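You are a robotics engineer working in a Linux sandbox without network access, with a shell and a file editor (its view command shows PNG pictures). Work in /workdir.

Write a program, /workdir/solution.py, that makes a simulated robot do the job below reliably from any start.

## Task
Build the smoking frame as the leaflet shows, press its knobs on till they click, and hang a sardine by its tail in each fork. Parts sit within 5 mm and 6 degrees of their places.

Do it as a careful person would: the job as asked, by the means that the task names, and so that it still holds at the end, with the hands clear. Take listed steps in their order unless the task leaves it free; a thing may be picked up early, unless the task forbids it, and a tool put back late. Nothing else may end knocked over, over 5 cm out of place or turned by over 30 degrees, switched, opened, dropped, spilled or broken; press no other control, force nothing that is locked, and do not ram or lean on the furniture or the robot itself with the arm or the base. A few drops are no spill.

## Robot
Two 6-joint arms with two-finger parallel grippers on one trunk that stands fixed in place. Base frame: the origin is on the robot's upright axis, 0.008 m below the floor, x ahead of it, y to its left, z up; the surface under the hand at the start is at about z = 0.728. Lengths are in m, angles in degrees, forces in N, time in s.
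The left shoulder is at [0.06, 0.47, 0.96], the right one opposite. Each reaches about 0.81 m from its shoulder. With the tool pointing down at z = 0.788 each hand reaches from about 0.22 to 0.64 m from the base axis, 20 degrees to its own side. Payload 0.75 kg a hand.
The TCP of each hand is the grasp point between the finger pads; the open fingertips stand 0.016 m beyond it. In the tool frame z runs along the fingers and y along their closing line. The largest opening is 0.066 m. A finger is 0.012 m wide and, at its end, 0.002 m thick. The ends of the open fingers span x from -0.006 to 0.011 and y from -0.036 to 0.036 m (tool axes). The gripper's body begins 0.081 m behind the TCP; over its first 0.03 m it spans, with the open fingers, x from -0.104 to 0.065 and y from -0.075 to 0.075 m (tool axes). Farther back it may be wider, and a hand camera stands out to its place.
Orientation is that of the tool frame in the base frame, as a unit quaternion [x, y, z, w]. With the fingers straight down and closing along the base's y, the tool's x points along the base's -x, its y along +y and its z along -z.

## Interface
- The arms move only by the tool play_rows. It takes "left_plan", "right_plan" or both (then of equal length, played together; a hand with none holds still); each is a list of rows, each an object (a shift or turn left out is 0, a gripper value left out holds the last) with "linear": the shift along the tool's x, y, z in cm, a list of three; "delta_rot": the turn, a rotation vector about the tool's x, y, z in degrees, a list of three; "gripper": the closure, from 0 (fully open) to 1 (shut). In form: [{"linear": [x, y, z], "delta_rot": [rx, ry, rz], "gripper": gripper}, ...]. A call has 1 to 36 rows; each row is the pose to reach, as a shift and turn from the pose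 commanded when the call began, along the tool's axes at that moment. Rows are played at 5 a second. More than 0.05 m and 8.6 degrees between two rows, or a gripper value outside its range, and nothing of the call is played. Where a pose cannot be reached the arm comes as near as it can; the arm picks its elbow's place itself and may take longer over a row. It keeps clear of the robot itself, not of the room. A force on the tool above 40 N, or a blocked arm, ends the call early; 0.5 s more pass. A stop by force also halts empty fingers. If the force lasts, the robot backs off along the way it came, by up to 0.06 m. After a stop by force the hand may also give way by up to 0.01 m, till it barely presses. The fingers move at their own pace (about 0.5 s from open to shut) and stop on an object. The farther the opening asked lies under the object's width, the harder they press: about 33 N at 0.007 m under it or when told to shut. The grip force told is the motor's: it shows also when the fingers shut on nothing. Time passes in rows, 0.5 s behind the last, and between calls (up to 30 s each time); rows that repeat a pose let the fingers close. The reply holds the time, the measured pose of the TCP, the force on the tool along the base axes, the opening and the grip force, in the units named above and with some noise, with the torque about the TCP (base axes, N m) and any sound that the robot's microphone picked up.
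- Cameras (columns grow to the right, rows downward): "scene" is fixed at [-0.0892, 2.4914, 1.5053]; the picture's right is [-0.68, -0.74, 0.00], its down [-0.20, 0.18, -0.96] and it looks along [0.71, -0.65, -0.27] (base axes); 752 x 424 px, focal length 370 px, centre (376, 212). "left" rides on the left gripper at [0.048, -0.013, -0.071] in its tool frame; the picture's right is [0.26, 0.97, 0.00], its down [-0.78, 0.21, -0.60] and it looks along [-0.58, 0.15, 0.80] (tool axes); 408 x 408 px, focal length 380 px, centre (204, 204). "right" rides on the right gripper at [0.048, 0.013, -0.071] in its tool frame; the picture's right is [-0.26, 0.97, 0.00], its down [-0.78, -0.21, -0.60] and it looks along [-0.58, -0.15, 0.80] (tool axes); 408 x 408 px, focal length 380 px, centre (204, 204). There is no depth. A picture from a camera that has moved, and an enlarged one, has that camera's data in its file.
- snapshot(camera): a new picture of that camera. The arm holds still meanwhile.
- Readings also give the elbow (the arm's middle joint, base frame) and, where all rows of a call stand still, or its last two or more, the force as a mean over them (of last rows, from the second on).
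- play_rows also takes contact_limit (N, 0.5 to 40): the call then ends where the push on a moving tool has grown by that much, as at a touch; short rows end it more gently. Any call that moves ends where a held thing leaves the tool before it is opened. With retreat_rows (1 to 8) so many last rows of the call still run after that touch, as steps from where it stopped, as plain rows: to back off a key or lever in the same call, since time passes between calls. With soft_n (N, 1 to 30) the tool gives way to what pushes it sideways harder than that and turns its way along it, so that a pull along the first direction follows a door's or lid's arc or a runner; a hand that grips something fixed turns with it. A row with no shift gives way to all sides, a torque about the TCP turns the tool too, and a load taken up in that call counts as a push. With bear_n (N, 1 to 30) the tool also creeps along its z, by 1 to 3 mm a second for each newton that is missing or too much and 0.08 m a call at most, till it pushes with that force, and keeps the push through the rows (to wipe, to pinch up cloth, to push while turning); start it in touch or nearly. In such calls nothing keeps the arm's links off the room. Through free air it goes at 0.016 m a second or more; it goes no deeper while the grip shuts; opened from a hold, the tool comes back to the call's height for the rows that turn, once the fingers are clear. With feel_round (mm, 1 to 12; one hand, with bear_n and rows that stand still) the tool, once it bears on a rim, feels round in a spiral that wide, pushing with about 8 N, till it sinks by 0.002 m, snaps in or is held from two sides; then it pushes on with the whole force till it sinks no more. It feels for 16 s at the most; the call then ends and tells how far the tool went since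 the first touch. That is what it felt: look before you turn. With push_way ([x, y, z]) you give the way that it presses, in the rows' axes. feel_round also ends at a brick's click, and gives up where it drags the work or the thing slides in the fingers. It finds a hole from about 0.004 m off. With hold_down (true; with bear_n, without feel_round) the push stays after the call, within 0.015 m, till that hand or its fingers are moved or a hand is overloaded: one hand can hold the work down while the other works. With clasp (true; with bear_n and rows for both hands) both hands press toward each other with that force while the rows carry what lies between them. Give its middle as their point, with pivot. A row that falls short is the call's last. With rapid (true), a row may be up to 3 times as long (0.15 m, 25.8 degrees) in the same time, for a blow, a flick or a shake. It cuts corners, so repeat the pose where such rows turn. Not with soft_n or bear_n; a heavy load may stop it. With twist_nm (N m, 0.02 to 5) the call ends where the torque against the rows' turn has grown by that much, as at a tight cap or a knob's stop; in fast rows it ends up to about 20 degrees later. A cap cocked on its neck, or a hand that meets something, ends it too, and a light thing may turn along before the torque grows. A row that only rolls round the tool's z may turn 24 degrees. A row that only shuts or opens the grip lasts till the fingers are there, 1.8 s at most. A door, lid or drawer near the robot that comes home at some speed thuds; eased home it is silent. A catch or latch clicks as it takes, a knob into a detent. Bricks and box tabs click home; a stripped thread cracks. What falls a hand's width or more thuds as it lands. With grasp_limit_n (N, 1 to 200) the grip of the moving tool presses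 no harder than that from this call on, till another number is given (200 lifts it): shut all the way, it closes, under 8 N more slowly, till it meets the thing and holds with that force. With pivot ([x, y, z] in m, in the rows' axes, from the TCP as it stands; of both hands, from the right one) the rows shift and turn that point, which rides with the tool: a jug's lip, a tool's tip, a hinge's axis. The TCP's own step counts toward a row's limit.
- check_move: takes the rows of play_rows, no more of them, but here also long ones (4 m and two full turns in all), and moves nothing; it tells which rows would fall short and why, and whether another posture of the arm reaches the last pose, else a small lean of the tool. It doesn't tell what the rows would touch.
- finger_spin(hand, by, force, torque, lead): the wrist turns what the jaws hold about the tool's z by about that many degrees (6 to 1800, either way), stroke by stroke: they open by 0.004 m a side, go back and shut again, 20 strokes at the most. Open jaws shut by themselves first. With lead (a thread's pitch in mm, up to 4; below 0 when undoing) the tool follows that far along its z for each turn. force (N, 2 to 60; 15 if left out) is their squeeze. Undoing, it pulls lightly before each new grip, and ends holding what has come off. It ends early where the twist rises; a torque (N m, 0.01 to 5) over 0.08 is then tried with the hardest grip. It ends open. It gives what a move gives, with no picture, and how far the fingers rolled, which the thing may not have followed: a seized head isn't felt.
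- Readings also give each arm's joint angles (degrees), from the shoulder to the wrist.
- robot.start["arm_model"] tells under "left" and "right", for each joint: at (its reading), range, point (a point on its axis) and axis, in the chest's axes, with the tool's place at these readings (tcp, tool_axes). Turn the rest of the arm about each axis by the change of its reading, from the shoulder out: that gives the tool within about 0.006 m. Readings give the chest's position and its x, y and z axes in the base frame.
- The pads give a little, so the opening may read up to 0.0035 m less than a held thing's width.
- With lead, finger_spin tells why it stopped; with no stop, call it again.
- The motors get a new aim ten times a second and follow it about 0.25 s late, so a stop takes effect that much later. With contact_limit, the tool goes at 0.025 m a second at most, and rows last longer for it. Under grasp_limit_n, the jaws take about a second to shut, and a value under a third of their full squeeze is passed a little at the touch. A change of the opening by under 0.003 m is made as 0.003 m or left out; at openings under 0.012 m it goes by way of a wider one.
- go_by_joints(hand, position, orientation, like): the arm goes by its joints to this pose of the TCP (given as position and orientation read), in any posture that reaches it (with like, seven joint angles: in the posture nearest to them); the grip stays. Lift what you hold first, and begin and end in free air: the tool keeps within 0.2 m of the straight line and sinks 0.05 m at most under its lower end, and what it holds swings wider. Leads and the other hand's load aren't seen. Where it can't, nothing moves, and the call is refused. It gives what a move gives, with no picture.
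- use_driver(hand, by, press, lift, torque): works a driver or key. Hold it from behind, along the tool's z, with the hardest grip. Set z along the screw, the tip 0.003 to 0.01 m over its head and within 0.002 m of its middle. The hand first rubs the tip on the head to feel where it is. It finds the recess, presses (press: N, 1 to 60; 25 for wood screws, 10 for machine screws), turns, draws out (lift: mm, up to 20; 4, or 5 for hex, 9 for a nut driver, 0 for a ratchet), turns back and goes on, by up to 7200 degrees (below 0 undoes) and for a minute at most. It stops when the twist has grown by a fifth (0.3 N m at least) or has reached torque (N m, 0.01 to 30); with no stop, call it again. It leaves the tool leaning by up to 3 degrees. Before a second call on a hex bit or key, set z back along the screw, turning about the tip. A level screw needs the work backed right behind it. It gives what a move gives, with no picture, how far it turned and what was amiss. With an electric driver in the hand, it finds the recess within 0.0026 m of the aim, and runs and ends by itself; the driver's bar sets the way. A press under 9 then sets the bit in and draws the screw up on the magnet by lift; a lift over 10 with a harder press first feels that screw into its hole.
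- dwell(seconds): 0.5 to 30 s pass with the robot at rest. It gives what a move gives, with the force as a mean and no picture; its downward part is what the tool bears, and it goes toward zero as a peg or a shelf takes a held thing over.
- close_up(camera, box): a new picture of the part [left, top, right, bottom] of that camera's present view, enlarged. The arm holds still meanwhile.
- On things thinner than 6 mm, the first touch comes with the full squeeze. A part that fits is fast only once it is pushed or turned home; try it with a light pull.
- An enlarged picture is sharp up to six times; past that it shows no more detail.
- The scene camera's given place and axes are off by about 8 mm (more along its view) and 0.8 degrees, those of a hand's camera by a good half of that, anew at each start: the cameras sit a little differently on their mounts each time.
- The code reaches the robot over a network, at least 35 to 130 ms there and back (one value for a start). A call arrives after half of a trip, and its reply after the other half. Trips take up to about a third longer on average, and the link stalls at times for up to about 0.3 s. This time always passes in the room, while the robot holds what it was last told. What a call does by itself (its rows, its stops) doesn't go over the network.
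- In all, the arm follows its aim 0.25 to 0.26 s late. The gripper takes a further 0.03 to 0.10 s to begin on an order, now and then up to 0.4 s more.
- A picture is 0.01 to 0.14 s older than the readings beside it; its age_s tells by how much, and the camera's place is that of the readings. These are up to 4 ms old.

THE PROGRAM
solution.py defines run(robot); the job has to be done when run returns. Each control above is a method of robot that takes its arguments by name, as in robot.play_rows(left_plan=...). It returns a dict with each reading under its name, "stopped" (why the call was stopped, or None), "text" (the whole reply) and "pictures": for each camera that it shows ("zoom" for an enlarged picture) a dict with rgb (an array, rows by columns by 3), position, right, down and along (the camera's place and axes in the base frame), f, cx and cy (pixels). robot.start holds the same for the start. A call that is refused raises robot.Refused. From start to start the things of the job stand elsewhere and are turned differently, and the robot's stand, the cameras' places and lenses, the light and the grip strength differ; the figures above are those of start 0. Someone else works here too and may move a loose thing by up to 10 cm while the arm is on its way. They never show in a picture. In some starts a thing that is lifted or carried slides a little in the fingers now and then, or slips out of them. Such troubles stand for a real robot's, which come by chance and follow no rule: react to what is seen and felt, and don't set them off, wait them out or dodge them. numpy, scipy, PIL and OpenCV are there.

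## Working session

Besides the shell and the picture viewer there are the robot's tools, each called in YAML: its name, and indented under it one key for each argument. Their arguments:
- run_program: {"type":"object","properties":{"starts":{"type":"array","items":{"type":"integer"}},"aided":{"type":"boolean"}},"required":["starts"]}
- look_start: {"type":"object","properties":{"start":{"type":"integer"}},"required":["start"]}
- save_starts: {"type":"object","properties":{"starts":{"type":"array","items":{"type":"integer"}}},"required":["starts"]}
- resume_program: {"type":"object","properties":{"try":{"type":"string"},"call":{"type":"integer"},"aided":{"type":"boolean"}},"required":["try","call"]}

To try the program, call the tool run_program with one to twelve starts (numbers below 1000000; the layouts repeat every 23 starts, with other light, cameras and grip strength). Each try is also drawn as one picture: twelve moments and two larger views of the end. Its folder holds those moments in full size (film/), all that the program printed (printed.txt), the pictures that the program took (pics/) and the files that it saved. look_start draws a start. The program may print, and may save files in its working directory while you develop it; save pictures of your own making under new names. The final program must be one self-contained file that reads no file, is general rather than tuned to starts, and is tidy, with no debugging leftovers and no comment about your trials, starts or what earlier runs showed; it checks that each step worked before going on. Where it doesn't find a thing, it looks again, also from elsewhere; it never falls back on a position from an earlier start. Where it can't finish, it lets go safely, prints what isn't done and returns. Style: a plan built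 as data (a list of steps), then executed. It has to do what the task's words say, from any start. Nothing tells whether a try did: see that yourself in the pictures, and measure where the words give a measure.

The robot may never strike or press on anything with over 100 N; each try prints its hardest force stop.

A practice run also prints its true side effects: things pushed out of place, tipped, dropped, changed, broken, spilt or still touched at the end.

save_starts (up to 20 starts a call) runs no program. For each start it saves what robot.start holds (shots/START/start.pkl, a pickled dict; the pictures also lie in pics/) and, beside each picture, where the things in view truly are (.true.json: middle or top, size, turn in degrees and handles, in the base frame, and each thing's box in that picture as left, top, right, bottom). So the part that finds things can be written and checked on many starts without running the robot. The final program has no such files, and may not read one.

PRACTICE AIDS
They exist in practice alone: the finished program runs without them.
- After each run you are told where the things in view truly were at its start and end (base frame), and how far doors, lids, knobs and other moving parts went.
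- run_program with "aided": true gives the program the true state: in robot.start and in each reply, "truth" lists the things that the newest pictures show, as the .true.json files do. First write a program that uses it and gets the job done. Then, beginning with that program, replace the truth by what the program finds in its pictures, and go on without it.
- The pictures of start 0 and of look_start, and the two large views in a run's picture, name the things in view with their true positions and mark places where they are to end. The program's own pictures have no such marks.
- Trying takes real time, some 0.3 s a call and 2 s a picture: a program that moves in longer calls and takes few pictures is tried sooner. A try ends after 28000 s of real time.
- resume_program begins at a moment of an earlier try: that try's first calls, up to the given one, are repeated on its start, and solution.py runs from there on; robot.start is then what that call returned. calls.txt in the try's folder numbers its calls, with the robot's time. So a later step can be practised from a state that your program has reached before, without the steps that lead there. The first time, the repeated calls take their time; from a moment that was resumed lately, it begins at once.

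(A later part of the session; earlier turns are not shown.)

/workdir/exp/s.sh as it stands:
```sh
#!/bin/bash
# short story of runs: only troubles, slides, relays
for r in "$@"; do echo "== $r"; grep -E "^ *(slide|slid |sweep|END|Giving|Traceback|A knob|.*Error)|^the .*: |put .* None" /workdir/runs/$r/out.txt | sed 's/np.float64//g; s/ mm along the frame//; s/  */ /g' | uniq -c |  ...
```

run_program:
  starts: [25,114,1201,1302,1403,1504,1605,1706,1807]
  aided: true

```text
start 25: the program ran to its end; ended at 2016 s after 898 calls; force stops 0; side effects: none; picture: runs/037_start25/film.png
truly, at the start (base frame, m): frame base middle [0.551, -0.026, 0.73], turned 97.0 degrees; frame post middle [0.313, 0.351, 0.729], turned -11.0 degrees; drip trough middle [0.416, 0.08, 0.724], turned -88.0 degrees; frame post middle [0.316, -0.351, 0.729], turned 175.0 degrees; drip trough middle [0.419, -0.102, 0.724], turned -93.0 degrees; fork bar middle [0.325, -0.011, 0.731], turned -91.0 degrees; brined sardine middle [0.469, 0.352, 0.731], turned 76.0 degrees; brined sardine middle [0.537, 0.335, 0.731], turned 85.0 degrees; brined sardine middle [0.603, 0.332, 0.731], turned 88.0 degrees; brined sardine middle [0.478, -0.445, 0.731], turned -98.0 degrees; brined sardine middle [0.566, -0.437, 0.731], turned 98.0 degrees; brined sardine middle [0.663, -0.417, 0.725], turned 96.0 degrees; lock knob middle [0.383, 0.248, 0.727], turned -82.0 degrees; lock knob middle [0.38, -0.25, 0.727], turned -102.0 degrees; post cradle middle [0.316, -0.338, 0.721], turned -95.0 degrees; brining board middle [0.551, -0.373, 0.717], turned -85.0 degrees
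truly, at the end (base frame, m): frame base middle [0.551, -0.026, 0.73], turned 97.0 degrees; frame post middle [0.497, 0.158, 0.837], turned 146.0 degrees; drip trough middle [0.549, 0.061, 0.732], turned -83.0 degrees; drip trough middle [0.57, -0.109, 0.732], turned -83.0 degrees; fork bar middle [0.543, -0.027, 0.935], turned 97.0 degrees; brined sardine middle [0.515, 0.115, 0.866], turned 178.0 degrees; brined sardine middle [0.547, -0.114, 0.866], turned -129.0 degrees; brined sardine middle [0.522, 0.058, 0.866], turned -178.0 degrees; brined sardine middle [0.551, -0.172, 0.866], turned 167.0 degrees; brined sardine middle [0.536, -0.057, 0.866], turned 175.0 degrees; brined sardine middle [0.532, 0.001, 0.866], turned -168.0 degrees; lock knob middle [0.498, 0.159, 0.954], turned -21.0 degrees; lock knob middle [0.545, -0.218, 0.954], turned -164.0 degrees

start 114: the program ran to its end; ended at 2302 s after 1066 calls; force stops 0; side effects: none; picture: runs/037_start114/film.png
truly, at the start (base frame, m): frame base middle [0.587, -0.523, 0.733], turned -19.0 degrees; frame post middle [0.245, -0.002, 0.732], turned -11.0 degrees; drip trough middle [0.373, -0.262, 0.726], turned -175.0 degrees; frame post middle [0.179, -0.77, 0.732], turned 172.0 degrees; drip trough middle [0.317, -0.512, 0.726], turned -102.0 degrees; fork bar middle [0.219, -0.38, 0.734], turned -96.0 degrees; brined sardine middle [0.421, -0.032, 0.733], turned -87.0 degrees; brined sardine middle [0.481, -0.081, 0.733], turned 85.0 degrees; brined sardine middle [0.547, -0.085, 0.733], turned 88.0 degrees; brined sardine middle [0.314, -0.76, 0.733], turned -96.0 degrees; brined sardine middle [0.379, -0.769, 0.733], turned -101.0 degrees; brined sardine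 middle [0.549, -0.772, 0.723], turned 87.0 degrees; lock knob middle [0.312, -0.074, 0.73], turned -68.0 degrees; lock knob middle [0.255, -0.648, 0.73], turned -92.0 degrees; post cradle middle [0.242, -0.014, 0.723], turned -101.0 degrees; brining board middle [0.481, -0.083, 0.719], turned -93.0 degrees
truly, at the end (base frame, m): frame base middle [0.515, -0.495, 0.733], turned -52.0 degrees; frame post middle [0.656, -0.625, 0.84], turned 157.0 degrees; drip trough middle [0.561, -0.569, 0.734], turned 128.0 degrees; frame post middle [0.421, -0.326, 0.84], turned -82.0 degrees; drip trough middle [0.454, -0.433, 0.734], turned 128.0 degrees; fork bar middle [0.52, -0.491, 0.938], turned -52.0 degrees; brined sardine middle [0.439, -0.37, 0.869], turned 36.0 degrees; brined sardine middle [0.582, -0.552, 0.869], turned 21.0 degrees; brined sardine middle [0.51, -0.461, 0.869], turned 44.0 degrees; brined sardine middle [0.474, -0.416, 0.869], turned 33.0 degrees; brined sardine middle [0.544, -0.509, 0.869], turned 32.0 degrees; brined sardine middle [0.618, -0.598, 0.869], turned 27.0 degrees; lock knob middle [0.655, -0.626, 0.956], turned 173.0 degrees

start 1201: the program ran to its end; ended at 2233 s after 1001 calls; force stops 0; side effects: none; picture: runs/037_start1201/film.png
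truly, at the start (base frame, m): frame base middle [0.565, 0.269, 0.746], turned 77.0 degrees; frame post middle [0.343, 0.637, 0.745], turned -6.0 degrees; drip trough middle [0.426, 0.393, 0.739], turned -96.0 degrees; frame post middle [0.319, -0.063, 0.745], turned 178.0 degrees; drip trough middle [0.416, 0.181, 0.739], turned -93.0 degrees; fork bar middle [0.333, 0.293, 0.747], turned -93.0 degrees; brined sardine middle [0.482, 0.618, 0.746], turned 92.0 degrees; brined sardine middle [0.554, 0.666, 0.746], turned -92.0 degrees; brined sardine middle [0.614, 0.616, 0.746], turned 90.0 degrees; brined sardine middle [0.509, -0.124, 0.746], turned -75.0 degrees; brined sardine middle [0.574, -0.11, 0.746], turned -80.0 degrees; brined sardine middle [0.654, -0.126, 0.746], turned 105.0 degrees; lock knob middle [0.403, 0.625, 0.743], turned -82.0 degrees; lock knob middle [0.386, -0.005, 0.743], turned -88.0 degrees; post cradle middle [0.318, -0.051, 0.736], turned -92.0 degrees; bar rest middle [0.353, 0.292, 0.734], turned -93.0 degrees
truly, at the end (base frame, m): frame base middle [0.565, 0.269, 0.746], turned 77.0 degrees; frame post middle [0.577, 0.461, 0.853], turned -173.0 degrees; drip trough middle [0.557, 0.183, 0.747], turned 77.0 degrees; frame post middle [0.492, 0.09, 0.853], turned 67.0 degrees; drip trough middle [0.595, 0.351, 0.747], turned -103.0 degrees; fork bar middle [0.558, 0.27, 0.95], turned 77.0 degrees; brined sardine middle [0.515, 0.131, 0.881], turned 160.0 degrees; brined sardine middle [0.541, 0.244, 0.881], turned 151.0 degrees; brined sardine middle [0.58, 0.414, 0.881], turned -170.0 degrees; brined sardine middle [0.528, 0.188, 0.881], turned 160.0 degrees; brined sardine middle [0.554, 0.301, 0.881], turned -176.0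 degrees; brined sardine middle [0.57, 0.357, 0.882], turned -105.0 degrees; lock knob middle [0.579, 0.46, 0.969], turned -172.0 degrees

start 1302: the program ran to its end; ended at 1735 s after 781 calls; force stops 0; side effects: none; picture: runs/037_start1302/film.png
truly, at the start (base frame, m): frame base middle [0.496, -0.012, 0.735], turned -92.0 degrees; frame post middle [0.283, 0.361, 0.734], turned -3.0 degrees; drip trough middle [0.377, 0.093, 0.728], turned -99.0 degrees; frame post middle [0.278, -0.398, 0.734], turned -171.0 degrees; drip trough middle [0.363, -0.132, 0.728], turned -86.0 degrees; fork bar middle [0.269, 0.003, 0.736], turned -93.0 degrees; brined sardine middle [0.44, 0.36, 0.735], turned 95.0 degrees; brined sardine middle [0.507, 0.363, 0.735], turned 90.0 degrees; brined sardine middle [0.572, 0.366, 0.735], turned 93.0 degrees; brined sardine middle [0.414, -0.405, 0.735], turned 95.0 degrees; brined sardine middle [0.5, -0.369, 0.735], turned -97.0 degrees; brined sardine middle [0.627, -0.416, 0.731], turned 39.0 degrees; lock knob middle [0.354, -0.263, 0.732], turned 74.0 degrees; bar rest middle [0.29, 0.001, 0.723], turned -93.0 degrees; brining board middle [0.5, -0.368, 0.721], turned -95.0 degrees; post cradle middle [0.275, -0.386, 0.725], turned -81.0 degrees
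truly, at the end (base frame, m): frame base middle [0.469, -0.036, 0.735], turned -85.0 degrees; frame post middle [0.481, 0.156, 0.842], turned -173.0 degrees; drip trough middle [0.452, 0.049, 0.736], turned -85.0 degrees; frame post middle [0.516, -0.222, 0.842], turned 5.0 degrees; drip trough middle [0.467, -0.121, 0.736], turned -84.0 degrees; fork bar middle [0.475, -0.035, 0.94], turned -85.0 degrees; brined sardine middle [0.471, 0.11, 0.871], turned 67.0 degrees; brined sardine middle [0.482, -0.005, 0.871], turned -15.0 degrees; brined sardine middle [0.476, 0.052, 0.871], turned 16.0 degrees; brined sardine middle [0.493, -0.121, 0.871], turned 19.0 degrees; brined sardine middle [0.481, -0.064, 0.871], turned 173.0 degrees; brined sardine middle [0.498, -0.179, 0.871], turned 155.0 degrees; lock knob middle [0.479, 0.156, 0.958], turned -68.0 degrees; lock knob middle [0.514, -0.222, 0.958], turned 141.0 degrees

start 1403: the program ran to its end; ended at 1736 s after 814 calls; force stops 0; side effects: none; picture: runs/037_start1403/film.png
truly, at the start (base frame, m): frame base middle [0.582, -0.128, 0.738], turned -98.0 degrees; frame post middle [0.342, 0.222, 0.738], turned -10.0 degrees; drip trough middle [0.467, -0.031, 0.732], turned -93.0 degrees; frame post middle [0.311, -0.454, 0.738], turned 177.0 degrees; drip trough middle [0.408, -0.248, 0.732], turned -86.0 degrees; fork bar middle [0.321, -0.115, 0.74], turned -93.0 degrees; brined sardine middle [0.463, 0.325, 0.739], turned 76.0 degrees; brined sardine middle [0.55, 0.246, 0.739], turned 88.0 degrees; brined sardine middle [0.616, 0.246, 0.739], turned 91.0 degrees; brined sardine middle [0.494, -0.532, 0.739], turned -72.0 degrees; brined sardine middle [0.558,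 -0.515, 0.739], turned -77.0 degrees; brined sardine middle [0.691, -0.49, 0.733], turned -165.0 degrees; lock knob middle [0.473, 0.085, 0.735], turned 166.0 degrees; lock knob middle [0.381, -0.368, 0.735], turned -99.0 degrees; post cradle middle [0.311, -0.441, 0.729], turned -93.0 degrees; brining board middle [0.557, -0.514, 0.725], turned -75.0 degrees
truly, at the end (base frame, m): frame base middle [0.582, -0.128, 0.738], turned -98.0 degrees; frame post middle [0.638, 0.055, 0.845], turned 172.0 degrees; drip trough middle [0.582, -0.043, 0.74], turned -98.0 degrees; frame post middle [0.585, -0.321, 0.845], turned 11.0 degrees; drip trough middle [0.56, -0.212, 0.74], turned -98.0 degrees; fork bar middle [0.588, -0.129, 0.943], turned -98.0 degrees; brined sardine middle [0.619, 0.013, 0.874], turned -16.0 degrees; brined sardine middle [0.602, -0.102, 0.874], turned 23.0 degrees; brined sardine middle [0.611, -0.045, 0.874], turned -24.0 degrees; brined sardine middle [0.588, -0.159, 0.875], turned 87.0 degrees; brined sardine middle [0.581, -0.216, 0.875], turned 31.0 degrees; brined sardine middle [0.578, -0.274, 0.874], turned -20.0 degrees; lock knob middle [0.636, 0.056, 0.962], turned 131.0 degrees; lock knob middle [0.584, -0.321, 0.962], turned -16.0 degrees

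start 1504: the program ran to its end; ended at 2051 s after 934 calls; force stops 0; side effects: none; picture: runs/037_start1504/film.png
truly, at the start (base frame, m): frame base middle [0.622, -0.132, 0.747], turned -88.0 degrees; frame post middle [0.393, 0.251, 0.747], turned -13.0 degrees; drip trough middle [0.503, -0.026, 0.741], turned -99.0 degrees; frame post middle [0.318, -0.462, 0.747], turned -176.0 degrees; drip trough middle [0.443, -0.214, 0.741], turned -99.0 degrees; fork bar middle [0.369, -0.108, 0.748], turned -96.0 degrees; brined sardine middle [0.572, 0.241, 0.748], turned 87.0 degrees; brined sardine middle [0.637, 0.234, 0.748], turned 82.0 degrees; brined sardine middle [0.703, 0.227, 0.748], turned 85.0 degrees; brined sardine middle [0.533, -0.481, 0.748], turned -93.0 degrees; brined sardine middle [0.598, -0.488, 0.748], turned -98.0 degrees; brined sardine middle [0.709, -0.569, 0.743], turned -140.0 degrees; lock knob middle [0.488, 0.117, 0.744], turned -59.0 degrees; lock knob middle [0.445, -0.442, 0.744], turned -70.0 degrees; bar rest middle [0.389, -0.11, 0.736], turned -96.0 degrees; post cradle middle [0.317, -0.449, 0.738], turned -86.0 degrees
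truly, at the end (base frame, m): frame base middle [0.622, -0.132, 0.747], turned -88.0 degrees; frame post middle [0.646, 0.059, 0.854], turned 162.0 degrees; drip trough middle [0.608, -0.046, 0.749], turned -88.0 degrees; frame post middle [0.658, -0.321, 0.854], turned 2.0 degrees; drip trough middle [0.614, -0.218, 0.749], turned -88.0 degrees; fork bar middle [0.628, -0.132, 0.952], turned -88.0 degrees; brined sardine middle [0.634, 0.013, 0.883], turned 124.0 degrees; brined sardine middle [0.64, -0.16, 0.883], turned -102.0 degrees; brined sardine middle [0.631, -0.045, 0.884], turned 144.0 degrees; brined sardine middle [0.644, -0.277, 0.883], turned 104.0 degrees; brined sardine middle [0.642, -0.218, 0.883], turned -68.0 degrees; brined sardine middle [0.638, -0.103, 0.883], turned 160.0 degrees; lock knob middle [0.644, 0.059, 0.971], turned -11.0 degrees; lock knob middle [0.656, -0.321, 0.971], turned 2.0 degrees

start 1605: the program ran to its end; ended at 2867 s after 1182 calls; force stops 0; side effects: none; picture: runs/037_start1605/film.png
truly, at the start (base frame, m): frame base middle [0.622, 0.29, 0.74], turned -179.0 degrees; drip trough middle [0.386, 0.478, 0.734], turned -97.0 degrees; frame post middle [0.272, -0.023, 0.739], turned -175.0 degrees; drip trough middle [0.358, 0.232, 0.734], turned -92.0 degrees; fork bar middle [0.246, 0.336, 0.741], turned -85.0 degrees; brined sardine middle [0.344, 0.756, 0.741], turned -91.0 degrees; brined sardine middle [0.413, 0.768, 0.741], turned 94.0 degrees; brined sardine middle [0.523, 0.754, 0.734], turned 101.0 degrees; brined sardine middle [0.454, -0.084, 0.741], turned -78.0 degrees; brined sardine middle [0.488, 0.013, 0.741], turned -78.0 degrees; brined sardine middle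 [0.624, -0.025, 0.733], turned 129.0 degrees; lock knob middle [0.298, 0.572, 0.737], turned -108.0 degrees; lock knob middle [0.327, 0.076, 0.737], turned -104.0 degrees; post cradle middle [0.27, -0.01, 0.731], turned -85.0 degrees; bar rest middle [0.267, 0.338, 0.729], turned -85.0 degrees; brining board middle [0.488, 0.015, 0.727], turned -76.0 degrees
truly, at the end (base frame, m): frame base middle [0.525, 0.23, 0.74], turned -156.0 degrees; frame post middle [0.711, 0.278, 0.847], turned -165.0 degrees; drip trough middle [0.601, 0.273, 0.742], turned 23.0 degrees; frame post middle [0.363, 0.126, 0.847], turned -67.0 degrees; drip trough middle [0.444, 0.204, 0.742], turned 24.0 degrees; fork bar middle [0.528, 0.224, 0.945], turned -156.0 degrees; brined sardine middle [0.504, 0.205, 0.876], turned -68.0 degrees; brined sardine middle [0.398, 0.158, 0.876], turned -66.0 degrees; brined sardine middle [0.448, 0.19, 0.877], turned -73.0 degrees; brined sardine middle [0.558, 0.227, 0.876], turned -65.0 degrees; brined sardine middle [0.611, 0.251, 0.876], turned -69.0 degrees; brined sardine middle [0.609, -0.101, 0.74], turned 73.0 degrees; lock knob middle [0.711, 0.279, 0.964], turned 149.0 degrees; lock knob middle [0.363, 0.127, 0.964], turned 25.0 degrees

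start 1706: the program ran to its end; ended at 1925 s after 873 calls; force stops 0; side effects: none; picture: runs/037_start1706/film.png
truly, at the start (base frame, m): frame base middle [0.585, -0.077, 0.74], turned -96.0 degrees; frame post middle [0.403, 0.323, 0.74], turned -5.0 degrees; drip trough middle [0.49, 0.059, 0.734], turned -93.0 degrees; frame post middle [0.326, -0.39, 0.74], turned 175.0 degrees; drip trough middle [0.459, -0.172, 0.734], turned -95.0 degrees; fork bar middle [0.378, -0.04, 0.742], turned -96.0 degrees; brined sardine middle [0.551, 0.302, 0.741], turned 95.0 degrees; brined sardine middle [0.617, 0.304, 0.741], turned 90.0 degrees; brined sardine middle [0.702, 0.32, 0.741], turned -110.0 degrees; brined sardine middle [0.463, -0.478, 0.741], turned -124.0 degrees; brined sardine middle [0.566, -0.431, 0.741], turned -100.0 degrees; brined sardine middle [0.683, -0.406, 0.733], turned 84.0 degrees; lock knob middle [0.435, -0.312, 0.737], turned 29.0 degrees; bar rest middle [0.398, -0.042, 0.729], turned -96.0 degrees; post cradle middle [0.326, -0.378, 0.731], turned -95.0 degrees; brining board middle [0.566, -0.429, 0.727], turned -98.0 degrees
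truly, at the end (base frame, m): frame base middle [0.573, -0.071, 0.74], turned -97.0 degrees; frame post middle [0.627, 0.114, 0.847], turned 173.0 degrees; drip trough middle [0.573, 0.015, 0.742], turned -97.0 degrees; drip trough middle [0.552, -0.155, 0.742], turned -97.0 degrees; fork bar middle [0.579, -0.072, 0.945], turned -97.0 degrees; brined sardine middle [0.608, 0.071, 0.876], turned -7.0 degrees; brined sardine middle [0.601, 0.013, 0.876], turned -9.0 degrees; brined sardine middle [0.591, -0.044, 0.876], turned 32.0 degrees; brined sardine middle [0.579, -0.159, 0.876], turned -13.0 degrees; brined sardine middle [0.571, -0.217, 0.876], turned -5.0 degrees; brined sardine middle [0.586, -0.102, 0.876], turned -8.0 degrees; lock knob middle [0.625, 0.114, 0.964], turned -85.0 degrees; lock knob middle [0.577, -0.263, 0.964], turned -24.0 degrees

start 1807: the program ran to its end; ended at 1801 s after 812 calls; force stops 0; side effects: none; picture: runs/037_start1807/film.png
truly, at the start (base frame, m): frame base middle [0.508, -0.006, 0.733], turned -97.0 degrees; frame post middle [0.303, 0.389, 0.732], turned -9.0 degrees; drip trough middle [0.379, 0.165, 0.726], turned -92.0 degrees; frame post middle [0.33, -0.403, 0.732], turned -177.0 degrees; drip trough middle [0.391, -0.078, 0.726], turned -92.0 degrees; fork bar middle [0.268, 0.031, 0.734], turned -96.0 degrees; brined sardine middle [0.442, 0.361, 0.733], turned 87.0 degrees; brined sardine middle [0.507, 0.354, 0.733], turned 82.0 degrees; brined sardine middle [0.623, 0.391, 0.726], turned -102.0 degrees; brined sardine middle [0.439, -0.335, 0.733], turned -93.0 degrees; brined sardine middle [0.505, -0.342, 0.733], turned -98.0 degrees; brined sardine middle [0.641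, -0.349, 0.726], turned -151.0 degrees; lock knob middle [0.366, 0.321, 0.73], turned -136.0 degrees; lock knob middle [0.357, -0.246, 0.73], turned 103.0 degrees; brining board middle [0.505, -0.341, 0.719], turned -96.0 degrees; post cradle middle [0.328, -0.391, 0.723], turned -87.0 degrees
truly, at the end (base frame, m): frame base middle [0.468, 0.017, 0.733], turned -85.0 degrees; frame post middle [0.481, 0.208, 0.84], turned 165.0 degrees; drip trough middle [0.452, 0.1, 0.734], turned -85.0 degrees; frame post middle [0.515, -0.17, 0.84], turned 26.0 degrees; drip trough middle [0.465, -0.07, 0.734], turned -85.0 degrees; fork bar middle [0.474, 0.017, 0.937], turned -85.0 degrees; brined sardine middle [0.482, 0.047, 0.868], turned -13.0 degrees; brined sardine middle [0.472, 0.163, 0.868], turned -16.0 degrees; brined sardine middle [0.472, 0.104, 0.869], turned -126.0 degrees; brined sardine middle [0.498, -0.127, 0.868], turned 22.0 degrees; brined sardine middle [0.487, -0.011, 0.868], turned 5.0 degrees; brined sardine middle [0.493, -0.069, 0.868], turned 13.0 degrees; lock knob middle [0.479, 0.208, 0.956], turned -64.0 degrees; lock knob middle [0.514, -0.17, 0.956], turned 41.0 degrees
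```

```bash
cd /workdir; ls; ls runs | tail -12; wc -l src/*.py; exp/s.sh 037_start1605 2>&1 | tail -70
```

```text
__pycache__
build.sh
dev.py
ed.py
exp
mont.py
my
off.py
pics
runs
shots
solution.py
src
start0
t1.py
t10.py
t11.py
t12.py
t2.py
t3.py
t4.py
t5.py
t6.py
t7.py
t8.py
t9.py
tab.py
036_start51
036_start65
036_start75
037_start114
037_start1201
037_start1302
037_start1403
037_start1504
037_start1605
037_start1706
037_start1807
037_start25
   198 src/a_geom.py
   372 src/b_vision.py
   311 src/c_parts.py
   381 src/d_arm.py
   165 src/e_room.py
   341 src/f_survey.py
   228 src/g_eyes.py
   263 src/h_steps.py
   321 src/i_plan.py
   389 src/j_work.py
  2969 total
== 037_start1605
 sweep 19 124
 slide left base 75.2 [189. 34. 35.] [0. 0.] [ 30. 35. 102. 0. 43. -29.] call 124
 slid [0.6171 0.2435 0.7201] -160.7597222290394
 sweep 5 160
 slide left base 72.7 [-112. -41. 25.] [-48. 0.] [ 21. 64. 57. -60. 31. 84.] call 160
 slid [0.5976 0.2712 0.7194] -153.12176661858658
 sweep 5 191
 slide left post 58.9 [-7. 0. 57.] [-60. 0.] [ 31. 36. 125. -29. -43. 10.] call 401
 slid [0.5205 0.2313 0.7204] -156.63904383608082
 sweep 6 444
 put -87 right None call 640
 slide left sardine 2.4 [-24. 3. 10.] [ -0.8742 -18.648 ] [-29. 58. 57. -3. 73. 73.] call 699
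 slid [0.468 0.774 0.7326] 100.70050782803082
 sweep 5 729
 slide right sardine 2.7 [45. -1. 12.] [-28.9321 0.1785] [ 40. 55. 68. 30. 37. -58.] call 812
 slid [ 0.4652 -0.0122 0.7394] -77.4072263739689
 sweep 5 845
 put -87 right None call 852
 slide PUSH right sardine 6.3 [-19. -9. 30.] [37. 69. 43. 4. 21. -5.] call 908
 sweep 6 934
 sweep 5 947
 slide right sardine 2.8 [-67. 5. 6.] [-38.8388 -23.6217] [ 27. 56. 66. 33. 40. -66.] call 951
 slid [ 0.572 -0.1026 0.7341] 94.87692186618662
 sweep 5 984
 sweep 9 1004
 sweep 21 1048
the sardine at -145: the sardine is nowhere to be seen
 sweep 4 1058
 sweep 9 1079
 sweep 21 1134
the sardine at -145: the sardine is nowhere to be seen
 sweep 5 1150
 sweep 10 1173
      3 the sardine at -145: no hand can bring it
Giving up: the sardine at -145 keeps failing
END 1182 cpu 419
```

```bash
cd /workdir; cat src/i_plan.py
```

```text
# ---------------------------------------------------------------------------
# Choosing the arm, the grip and the way for a step
# ---------------------------------------------------------------------------

Option = collections.namedtuple("Option", "cost postures way")
Choice = collections.namedtuple("Choice", "cost arm thing grip pick put", defaults=[None])
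BACK_OFF = offset(z=-60)
HOVER = 8 * MM * EZ


def cheapest(options):
    return min(filter(None, options), key=lambda option: option.cost, default=None)


def lifted(tool):
    """The tool's poses that lift a thing clear."""
    return [shifted(tool, 0.025 * EZ), shifted(tool @ BACK_OFF, 0.025 * EZ)]


class Planner:
    FOOTING = 0.17   # how far from its middle the base rubs on the mat

    def __init__(self, room):
        self.room, self.rng = room, np.random.default_rng(2)
        self.whim = 0   # chance added to costs, so that a step that failed is tried in another way

    @staticmethod
    def strain(arm, q, margin):
        """How ill a posture suits fine work."""
        return ((20 * DEG / q[4]) ** 6 + (32 * DEG / (q[2] - arm.kin.crank)) ** 4
                + (2 * margin / arm.kin.slack(q)) ** 2 + 2 * (not arm.steady(q)))

    def rate(self, arm, tools, opening, gauge, way=None, margin=4 * DEG):
        """The best postures that take the tool through these poses, or None."""
        options = []
        for q in arm.kin.solutions(tools[0], margin):
            run = [q]
            for T in tools[1:]:
                q = arm.kin.nearest(T, q, margin)
                if q is None or np.abs(q - run[-1]).max() > 50 * DEG or q[4] * run[0][4] < 0:
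                    break
                run.append(q)
            else:
                options.append(Option(max(self.strain(arm, q, margin) for q in run) + 0.1 * (q[3] ** 2 + q[5] ** 2), run, way))
        best = cheapest(options)
        if best is None or best.cost > 15:
            return None
        balls = np.vstack([self.room.balls(arm, q, opening) for q in best.postures])
        swelling = (gauge(balls) / balls[:, 3]).min()
        if swelling < 0.15:
            return None
        return best._replace(cost=best.cost + 5 * max(1 - swelling, 0) ** 2 + self.whim * self.rng.random())

    def lift(self, arm, where, grip, gauge):
        """How the arm takes a thing up from this pose with a grip, or lays it down there; None if it can't."""
        tool = where @ grip.tool
        if tool[2, 2] > -0.45 or abs(tool[2, 1]) > 0.7:
            return None
        option = self.rate(arm, [tool @ BACK_OFF, tool] + lifted(tool), grip.opening, gauge, where)
        return option and option._replace(cost=option.cost + grip.cost + 6 * tool[2, 1] ** 2)

    def picks(self, arm, thing):
        """For each grip with which the arm can take the thing up, how."""
        gauge, options = self.room.gauge(without=[thing]), []
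        for roll, (k, grip) in itertools.product(thing.kind.rolls, enumerate(thing.kind.grips)):
            if abs(roll * grip.tool[0, 1]) < 1 and (option := self.lift(arm, thing.pose @ spin(EX, roll), grip, gauge)):
                options.append((k, option._replace(cost=option.cost + abs(roll) / 5)))
        return dict(sorted(options, key=lambda pair: -pair[1].cost))

    def putting(self, arm, step):
        """A function that tells how the arm can put a thing in its place with a grip, if it can."""
        place, gauge, known = step.place(), self.room.gauge(without=[arm.held, step.thing]), {}

        def best(grip):
            options = []
            for way in (way for way in step.ways if way.facing * (way.core[0][1] @ grip.tool[:, 2]) >= 0):
                tools = [place @ T @ grip.tool for T in way.path]
                key = (tools[0].round(4) + 0.0).tobytes()
                if key not in known:
                    known[key] = self.rate(arm, tools + [tools[-1] @ BACK_OFF], grip.opening, gauge)
                if known[key]:
                    options.append(known[key]._replace(cost=known[key].cost + way.cost, way=way))
            return cheapest(options)
        return best

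    def table(self, steps, things):
        """For each step and each thing, the best choice or None."""
        choices = [[[] for _ in things] for _ in steps]
        for arm in self.room.arms:
            picks = [self.picks(arm, thing) for thing in things]
            for step, row in zip(steps, choices):
                putting = self.putting(arm, step)
                puts = {k: putting(step.kind.grips[k]) for k in set().union(*picks)}
                for thing, options, cell in zip(things, picks, row):
                    cell += [Choice(pick.cost + puts[k].cost, arm, thing, step.kind.grips[k], pick, puts[k])
                             for k, pick in options.items() if puts[k]]
        return [[cheapest(cell) for cell in row] for row in choices]

    def match(self, steps, things):
        """Share the things out among the steps; for each step, its thing and the choice, if there is one."""
        table = self.table(steps[:len(things)], things)
        costs = [[choice.cost if choice else 100 + 20 * step.urgent() for choice in row] for step, row in zip(steps, table)]
        _, order = optimize.linear_sum_assignment(costs)
        return [(step, things[k], row[k]) for step, row, k in zip(steps, table, order)]

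    def puts(self, step):
        """The cost, the arm and the grip of each way to put a thing in its place, the best one first."""
        return sorted(((put.cost + grip.cost, arm, grip) for arm in self.room.arms
                       for grip, put in zip(step.kind.grips, map(self.putting(arm, step), step.kind.grips)) if put),
                      key=lambda way: way[0])

    def pressing(self, knob):
        """How to bring shut fingers over a knob."""
        gauge, choices = self.room.gauge(), []
        for arm, grip in itertools.product(self.room.arms, knob_presses()):
            option = self.rate(arm, [knob.pose @ grip.tool @ BACK_OFF, knob.pose @ grip.tool], 0, gauge)
            if option:
                choices.append(Choice(option.cost + grip.cost, arm, knob, grip, option))
        if not choices:
            raise Trouble("no hand reaches the knob")
        return cheapest(choices)

    def holds(self, thing):
        """Each way in which a hand can take the thing up."""
        return [Choice(pick.cost, arm, thing, thing.kind.grips[k], pick) for arm in self.room.arms for k, pick in self.picks(arm, thing).items()]

    def roundabout(self, step, things, limit):
        """How to take up one of the things so that it can be handed over for the step, or None."""
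        for thing in things:
            if (holds := self.holds(thing)) and (relay := self.relay(step, holds, limit)):
                return relay[0]
        return None

    def hemmed_in(self, frame):
        """The things that lie in the base's way, or that no hand will take up once the posts stand."""
        things = self.room.things
        self.room.things = things + [Thing(POST, step.place()) for step in frame.steps if step.kind is POST]
        found = [thing for thing in things if thing.kind in (TROUGH, KNOB, SARDINE) and (self.in_lane(frame, thing) or not self.holds(thing))]
        self.room.things = things
        return found

    def in_lane(self, frame, thing, where=None):
        """Whether this is a trough that lies where a base that stands end on and far off has to be swung round."""
        x, y, _ = np.abs(apply(inv(frame.base.pose), thing.balls(where)[:, :3])).T
        far_off = min(norm(frame.base.pose[:2, 3] - arm.kin.shoulder[:2]) for arm in self.room.arms) > 0.615
        return thing.kind is TROUGH and frame.end_on() and far_off and np.any((x < 0.45) & (y < 0.28))

    def bite(self, sardine, grip, tool):
        """How far the worse fingertip reaches below the place where its pad would touch the sardine, mm."""
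        x, across = grip.tool[0, 3] / MM, tool[:3, 1] @ sardine.pose[:3, 1:3] * (1, FLATNESS)
        touch = girth(x) * unit(across) * (1, FLATNESS)
        return min(sardine.point(x, *side * touch)[2] - apply(tool, [(edge * MM, side * grip.width / 2, 16 * MM) for edge in (-2, 8)])[:, 2].min()
                   for side in (1, -1)) / MM

    def handles(self, thing):
        """Each grip by which a thing can be drawn, with how the thing is moved by the fingers' shutting."""
        if thing.kind is not SARDINE:
            return [(grip, np.eye(4)) for grip in thing.kind.handles]
        level, found = thing.level, []
        for grip in SARDINE.handles:
            tool = shifted(level @ grip.tool, grip.tool[0, 3] * thing.pose[2, 0] * EZ)
            bite = self.bite(thing, grip, shifted(tool, -min(self.room.headroom(tool, grip.width + 5 * MM), 0) * EZ))
            if bite > -2:
                tool = shifted(tool, max(2 * MM - self.room.headroom(tool, grip.opening), 0) * EZ)
                skew = math.atan(-grip.tool[0, 1] / grip.tool[1, 1])
                found.append((grip._replace(tool=inv(thing.pose) @ tool, cost=grip.cost + max(3 - bite, 0) ** 2 / 2),
                              turned(level, EZ * skew, thing.point(55 * np.sign(grip.tool[0, 3]), 0, 0)) @ inv(thing.pose)))
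        return found

    def tracks(self, parts, start, point):
        """The ways, as poses a centimetre apart, on which the first of some joined parts slides when this point of it is drawn."""
        thing = parts[0]
        blocks = self.room.blocks(parts + self.room.all(BOARD) * (thing.kind is SARDINE))
        rim = thing.kind.shape.outline(apply(inv(thing.pose), 9 * EZ))[0][::12]
        least = np.minimum(distances(blocks, apply(thing.pose, rim)) - MM, 8 * MM)
        for heading in SPINS:
            track, pull = [start], 0.01 * heading[:3, 0]
            while len(track) < 18:
                across = np.cross(EZ, track[-1][:3, :3] @ point)
                turn = across @ pull / (across @ across + self.FOOTING ** 2) if thing.kind is BASE else 0
                where = shifted(turned(track[-1], EZ * turn, apply(track[-1], point)), pull)
                points = apply(where, rim)
                if np.any(distances(blocks, points) < least) or distances(self.room.mat, points).max() > 0:
                    break
                track = track + [where]
                if len(track) > 3 and len(track) % 2 == 0:
                    yield track

    def drag(self, parts, fault):
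        """How to slide some joined parts so that the fault of the first one's pose gets much smaller, or None.

        A sardine is held clear of the boards' edges meanwhile, and is tipped over at the end if it doesn't lie flat.
        """
        thing, best, tracks = parts[0], None, {}
        rise = (self.room.table + 0.03 - thing.pose[2, 3]) * EZ * (thing.kind is SARDINE)
        endings = [[spin(EX, way * angle) for angle in (10, 20, 30)] for way in (1, -1)] if abs((thing.pose - thing.level)[2, 1]) > 0.5 else [[]]
        rate = functools.partial(self.rate, margin=1.5 * DEG)
        for part, arm in itertools.product(parts, self.room.arms):
            gauge, free = self.room.gauge(without=[part]), self.room.gauge(without=parts)
            for grip, swing in self.handles(part) if part is thing or part.kind is POST else ():
                tool = part.pose @ grip.tool
                start = tool[2, 2] < -0.4 and rate(arm, [tool @ BACK_OFF, tool], grip.opening, gauge)
                if not start:
                    continue
                local = inv(swing @ thing.pose) @ tool
                point = apply(local, vec(2.5, 0, 9) * MM).round(2) * (thing.kind is BASE)
                key = (*point, *swing[:2].round(3).ravel())
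                if key not in tracks:
                    tracks[key] = sorted(((fault(track[-1]) + len(track) / 5, track) for track in self.tracks(parts, swing @ thing.pose, point)
                                          if fault(track[-1]) < fault(thing.level) - 3), key=lambda pair: pair[0])
                for (cost, track), ending in itertools.product(tracks[key], endings):
                    if best and cost + grip.cost + start.cost > best.cost:
                        break
                    tools = [shifted(where @ local, rise) for where in track + [track[-1] @ T for T in ending]]
                    option = rate(arm, [tool @ BACK_OFF, tool] + tools[2:-1:2] + [tools[-1], tools[-1] @ BACK_OFF], grip.opening, free)
                    cost += grip.cost + max(start.cost, option.cost) if option else math.inf
                    if cost < (best.cost if best else math.inf):
                        best = Choice(cost, arm, part, grip, option._replace(way=[inv(tool) @ T for T in tools]))
        return best

    def hook(self, sardine):
        """How shut fingertips bear on the far slope of a sardine that lies across their way and draw it nearer, or None."""
        arm = min(self.room.arms, key=lambda arm: norm(arm.kin.shoulder - sardine.middle))
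        out, across = unit((sardine.middle - arm.kin.shoulder) * (1, 1, 0)), sardine.level[:3, 1]
        pull, hinge = -unit(out + across * np.sign(across @ out)), np.cross(EZ, out)
        shifts = [(track[-1] - track[0])[:3, 3] for track in self.tracks([sardine], sardine.pose, 0 * EZ) if len(track) < 9]
        shifts = [shift for shift in shifts if unit(shift) @ pull > 0.87]
        if abs(across @ out) < 0.65 or not shifts:
            return None
        shift, gauge, choices = max(shifts, key=pull.dot), self.room.gauge(without=[sardine]), []
        for x, slope, lean in itertools.product((-50, -20, 10, 30), (10, 17, 24, 31, 38), (35, 42, 45, 47)):
            skin = np.array([sardine.point(x, *T[:2, 0] * (1, FLATNESS) * girth(x)) for T in SPINS + list(SPINS @ spin(EZ, 10))])
            touch = skin[np.argmax(skin @ rot(hinge * slope * DEG) @ EZ)]
            tool = pose(touch + HOVER, axes_zy(rot(-hinge * lean * DEG) @ -EZ, hinge)) @ pose(-FINGERTIP)
            way = [shifted(turned(tool, hinge * share * 14 * DEG, touch + HOVER), share * shift - HOVER) for share in np.linspace(0, 1, 8)]
            tools = [turned(tool, hinge * 9 * DEG, touch) @ BACK_OFF, tool, way[-1], shifted(way[-1], 0.05 * EZ)]
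            if option := self.rate(arm, tools, 0, gauge, [inv(tool) @ T for T in way], 0.1 * DEG):
                cost = option.cost + 4 + abs(x + 20) / 20 + (24 / slope) ** 2
                choices.append(Choice(cost, arm, sardine, Grip(inv(sardine.pose) @ tool, 0, 0, 0), option))
        return cheapest(choices)

    def shove(self, board):
        """How open fingertips push a board back toward its first place, or None if it is near enough or they can't."""
        choices, gauge, astray = [], self.room.gauge(), apply(inv(board.pose), board.home[:3, 3]) / MM
        for grip, arm in itertools.product(BOARD.handles if norm(astray) > 32 else (), self.room.arms):
            inward = -unit(grip.tool[:3, 3] * (1, 1, 0)).round()
            tool, distance = board.pose @ grip.tool, astray @ inward
            way = [board.pose @ offset(*inward * by) @ grip.tool for by in np.linspace(0, distance + 10, 8)]
            if distance > 15 and self.rate(arm, [tool @ BACK_OFF, tool], grip.opening, gauge):
                option = self.rate(arm, [tool @ BACK_OFF] + way, grip.opening, self.room.gauge(without=[board]), [inv(tool) @ T for T in way])
                choices.append(option and Choice(option.cost + grip.cost - distance, arm, board, grip, option))
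        return cheapest(choices)

    def draw_nearer(self, things):
        """How to slide one of these things to where a hand can take it up well, or None; the nearest that none can comes first."""
        room, shoulders = self.room, [arm.kin.shoulder for arm in self.room.arms]
        marks = vec((-70, 0, 0), (30, 0, 0), (-20, 30, 0), (-20, -30, 0)) * MM
        for thing in sorted(things, key=lambda thing: (bool(self.holds(thing)), cdist([thing.middle], shoulders).min())):
            tools = np.array([grip.tool for grip in thing.kind.grips if (thing.level @ grip.tool)[2, 2] < -0.8]).reshape(-1, 4, 4)
            wrists = tools[:, :3, 3] - tools[:, :3, 2] * room.arms[0].kin.hand
            blocks = room.blocks([thing] + room.all(BOARD))

            def fault(where):
                astride = any(len({board.covers(mark) for mark in apply(where, marks)}) > 1 for board in room.all(BOARD))
                return (200 * max(cdist(apply(where, wrists), shoulders).min(initial=1) - 0.55, 0)
                        + 100 * max(0.03 - distances(blocks, apply(where, marks)).min(), 0)
                        + 6 * astride + 6 * (gap(where, thing.pose)[0] < 0.025))
            if choice := cheapest([self.drag([thing], fault), thing.kind is SARDINE and not self.holds(thing) and self.hook(thing)]):
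                return choice
        return None

    def bring_round(self, frame):
        """How to slide the frame to lie across the way ahead: near, but with room to reach through it to forks that face away."""
        base = frame.base
        x, across = (0.55, EY) if frame.faces_away() else (0.44, -EY)

        def fault(where):
            shift, swing = where[:2, 3] - (x, base.pose[1, 3]), (where[:3, 0] - across) * SOCKET_X * MM
            return 280 * norm([shift[0], 0.35 * shift[1], swing[0], 0.5 * swing[1]])
        return self.drag(frame.whole(), fault)

    def landings(self, thing):
        """Poses in which the thing can be laid on the mat, or turned round on its rest; the nearer ones first."""
        room, rng, chart = self.room, np.random.default_rng(3), Chart((0.1, -1.1), (1.1, 1.1), 0.005)
        free = np.minimum(chart.distances(room.blocks([thing]), room.table + 0.01), -chart.distances(room.mat, room.table))
        spots = rng.uniform((0.25, -0.7, 0), (0.75, 0.7, 2 * math.pi), (60000, 3))
        found = [rest.pose @ offset(z=REST_HEIGHT) @ spin(EZ, 180) for rest in room.all(REST) if thing.kind is BAR]
        for rest in thing.kind.rests[:2]:
            x, y, _, radius = thing.balls(rest).T
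            balls = (spots[:, :1] + 1j * spots[:, 1:2]) + (x + 1j * y) * np.exp(1j * spots[:, 2:])
            fits = spots[(chart.at(free, np.dstack([balls.real, balls.imag])) - radius).min(1) > 0.015]
            _, unlike = np.unique((fits / (0.03, 0.04, 20 * DEG)).round(), axis=0, return_index=True)
            found += [flat_pose(x, y, room.table, yaw) @ rest for x, y, yaw in fits[unlike]]
        return sorted(found, key=lambda where: norm(where[:2, 3] - (0.3, 0)) + 0.15 * rng.random())

    def aside(self, hold, frame):
        """How a thing is laid down near the robot with this hold, or None."""
        gauge, wheres = self.room.gauge(without=[hold.thing]), self.landings(hold.thing)
        options = (self.lift(hold.arm, where, hold.grip, gauge) for where in wheres if not self.in_lane(frame, hold.thing, where))
        return next((option for option in options if option and option.cost < hold.grip.cost + 3), None)

    def relay(self, step, holds, limit=math.inf):
        """The best of these holds on a thing and how to lay it down, for a hand to put it in its place at less than the limit; or None."""
        thing, found = holds[0].thing, []
        gauge = self.room.gauge(without=[thing])
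        onward = [way for way in self.puts(step) if way[0] < limit]
        holds = sorted(holds, key=lambda hold: hold.cost)
        for where in self.landings(thing) if onward else []:
            ups = ((cost, self.lift(arm, where, grip, gauge)) for cost, arm, grip in onward)
            up = next((2 * cost + option.cost for cost, option in ups if option), None)
            for hold in holds if up else []:
                turn = min(step.kind.turns, key=lambda T: (where @ T @ hold.grip.tool)[2, 2])
                down = self.lift(hold.arm, where @ turn, hold.grip, gauge)
                if down:
                    found.append((hold.cost + down.cost + up, hold, down))
                    break
            if len(found) >= 25:
                break
        return min(found, key=lambda way: way[0])[1:] if found else None
```

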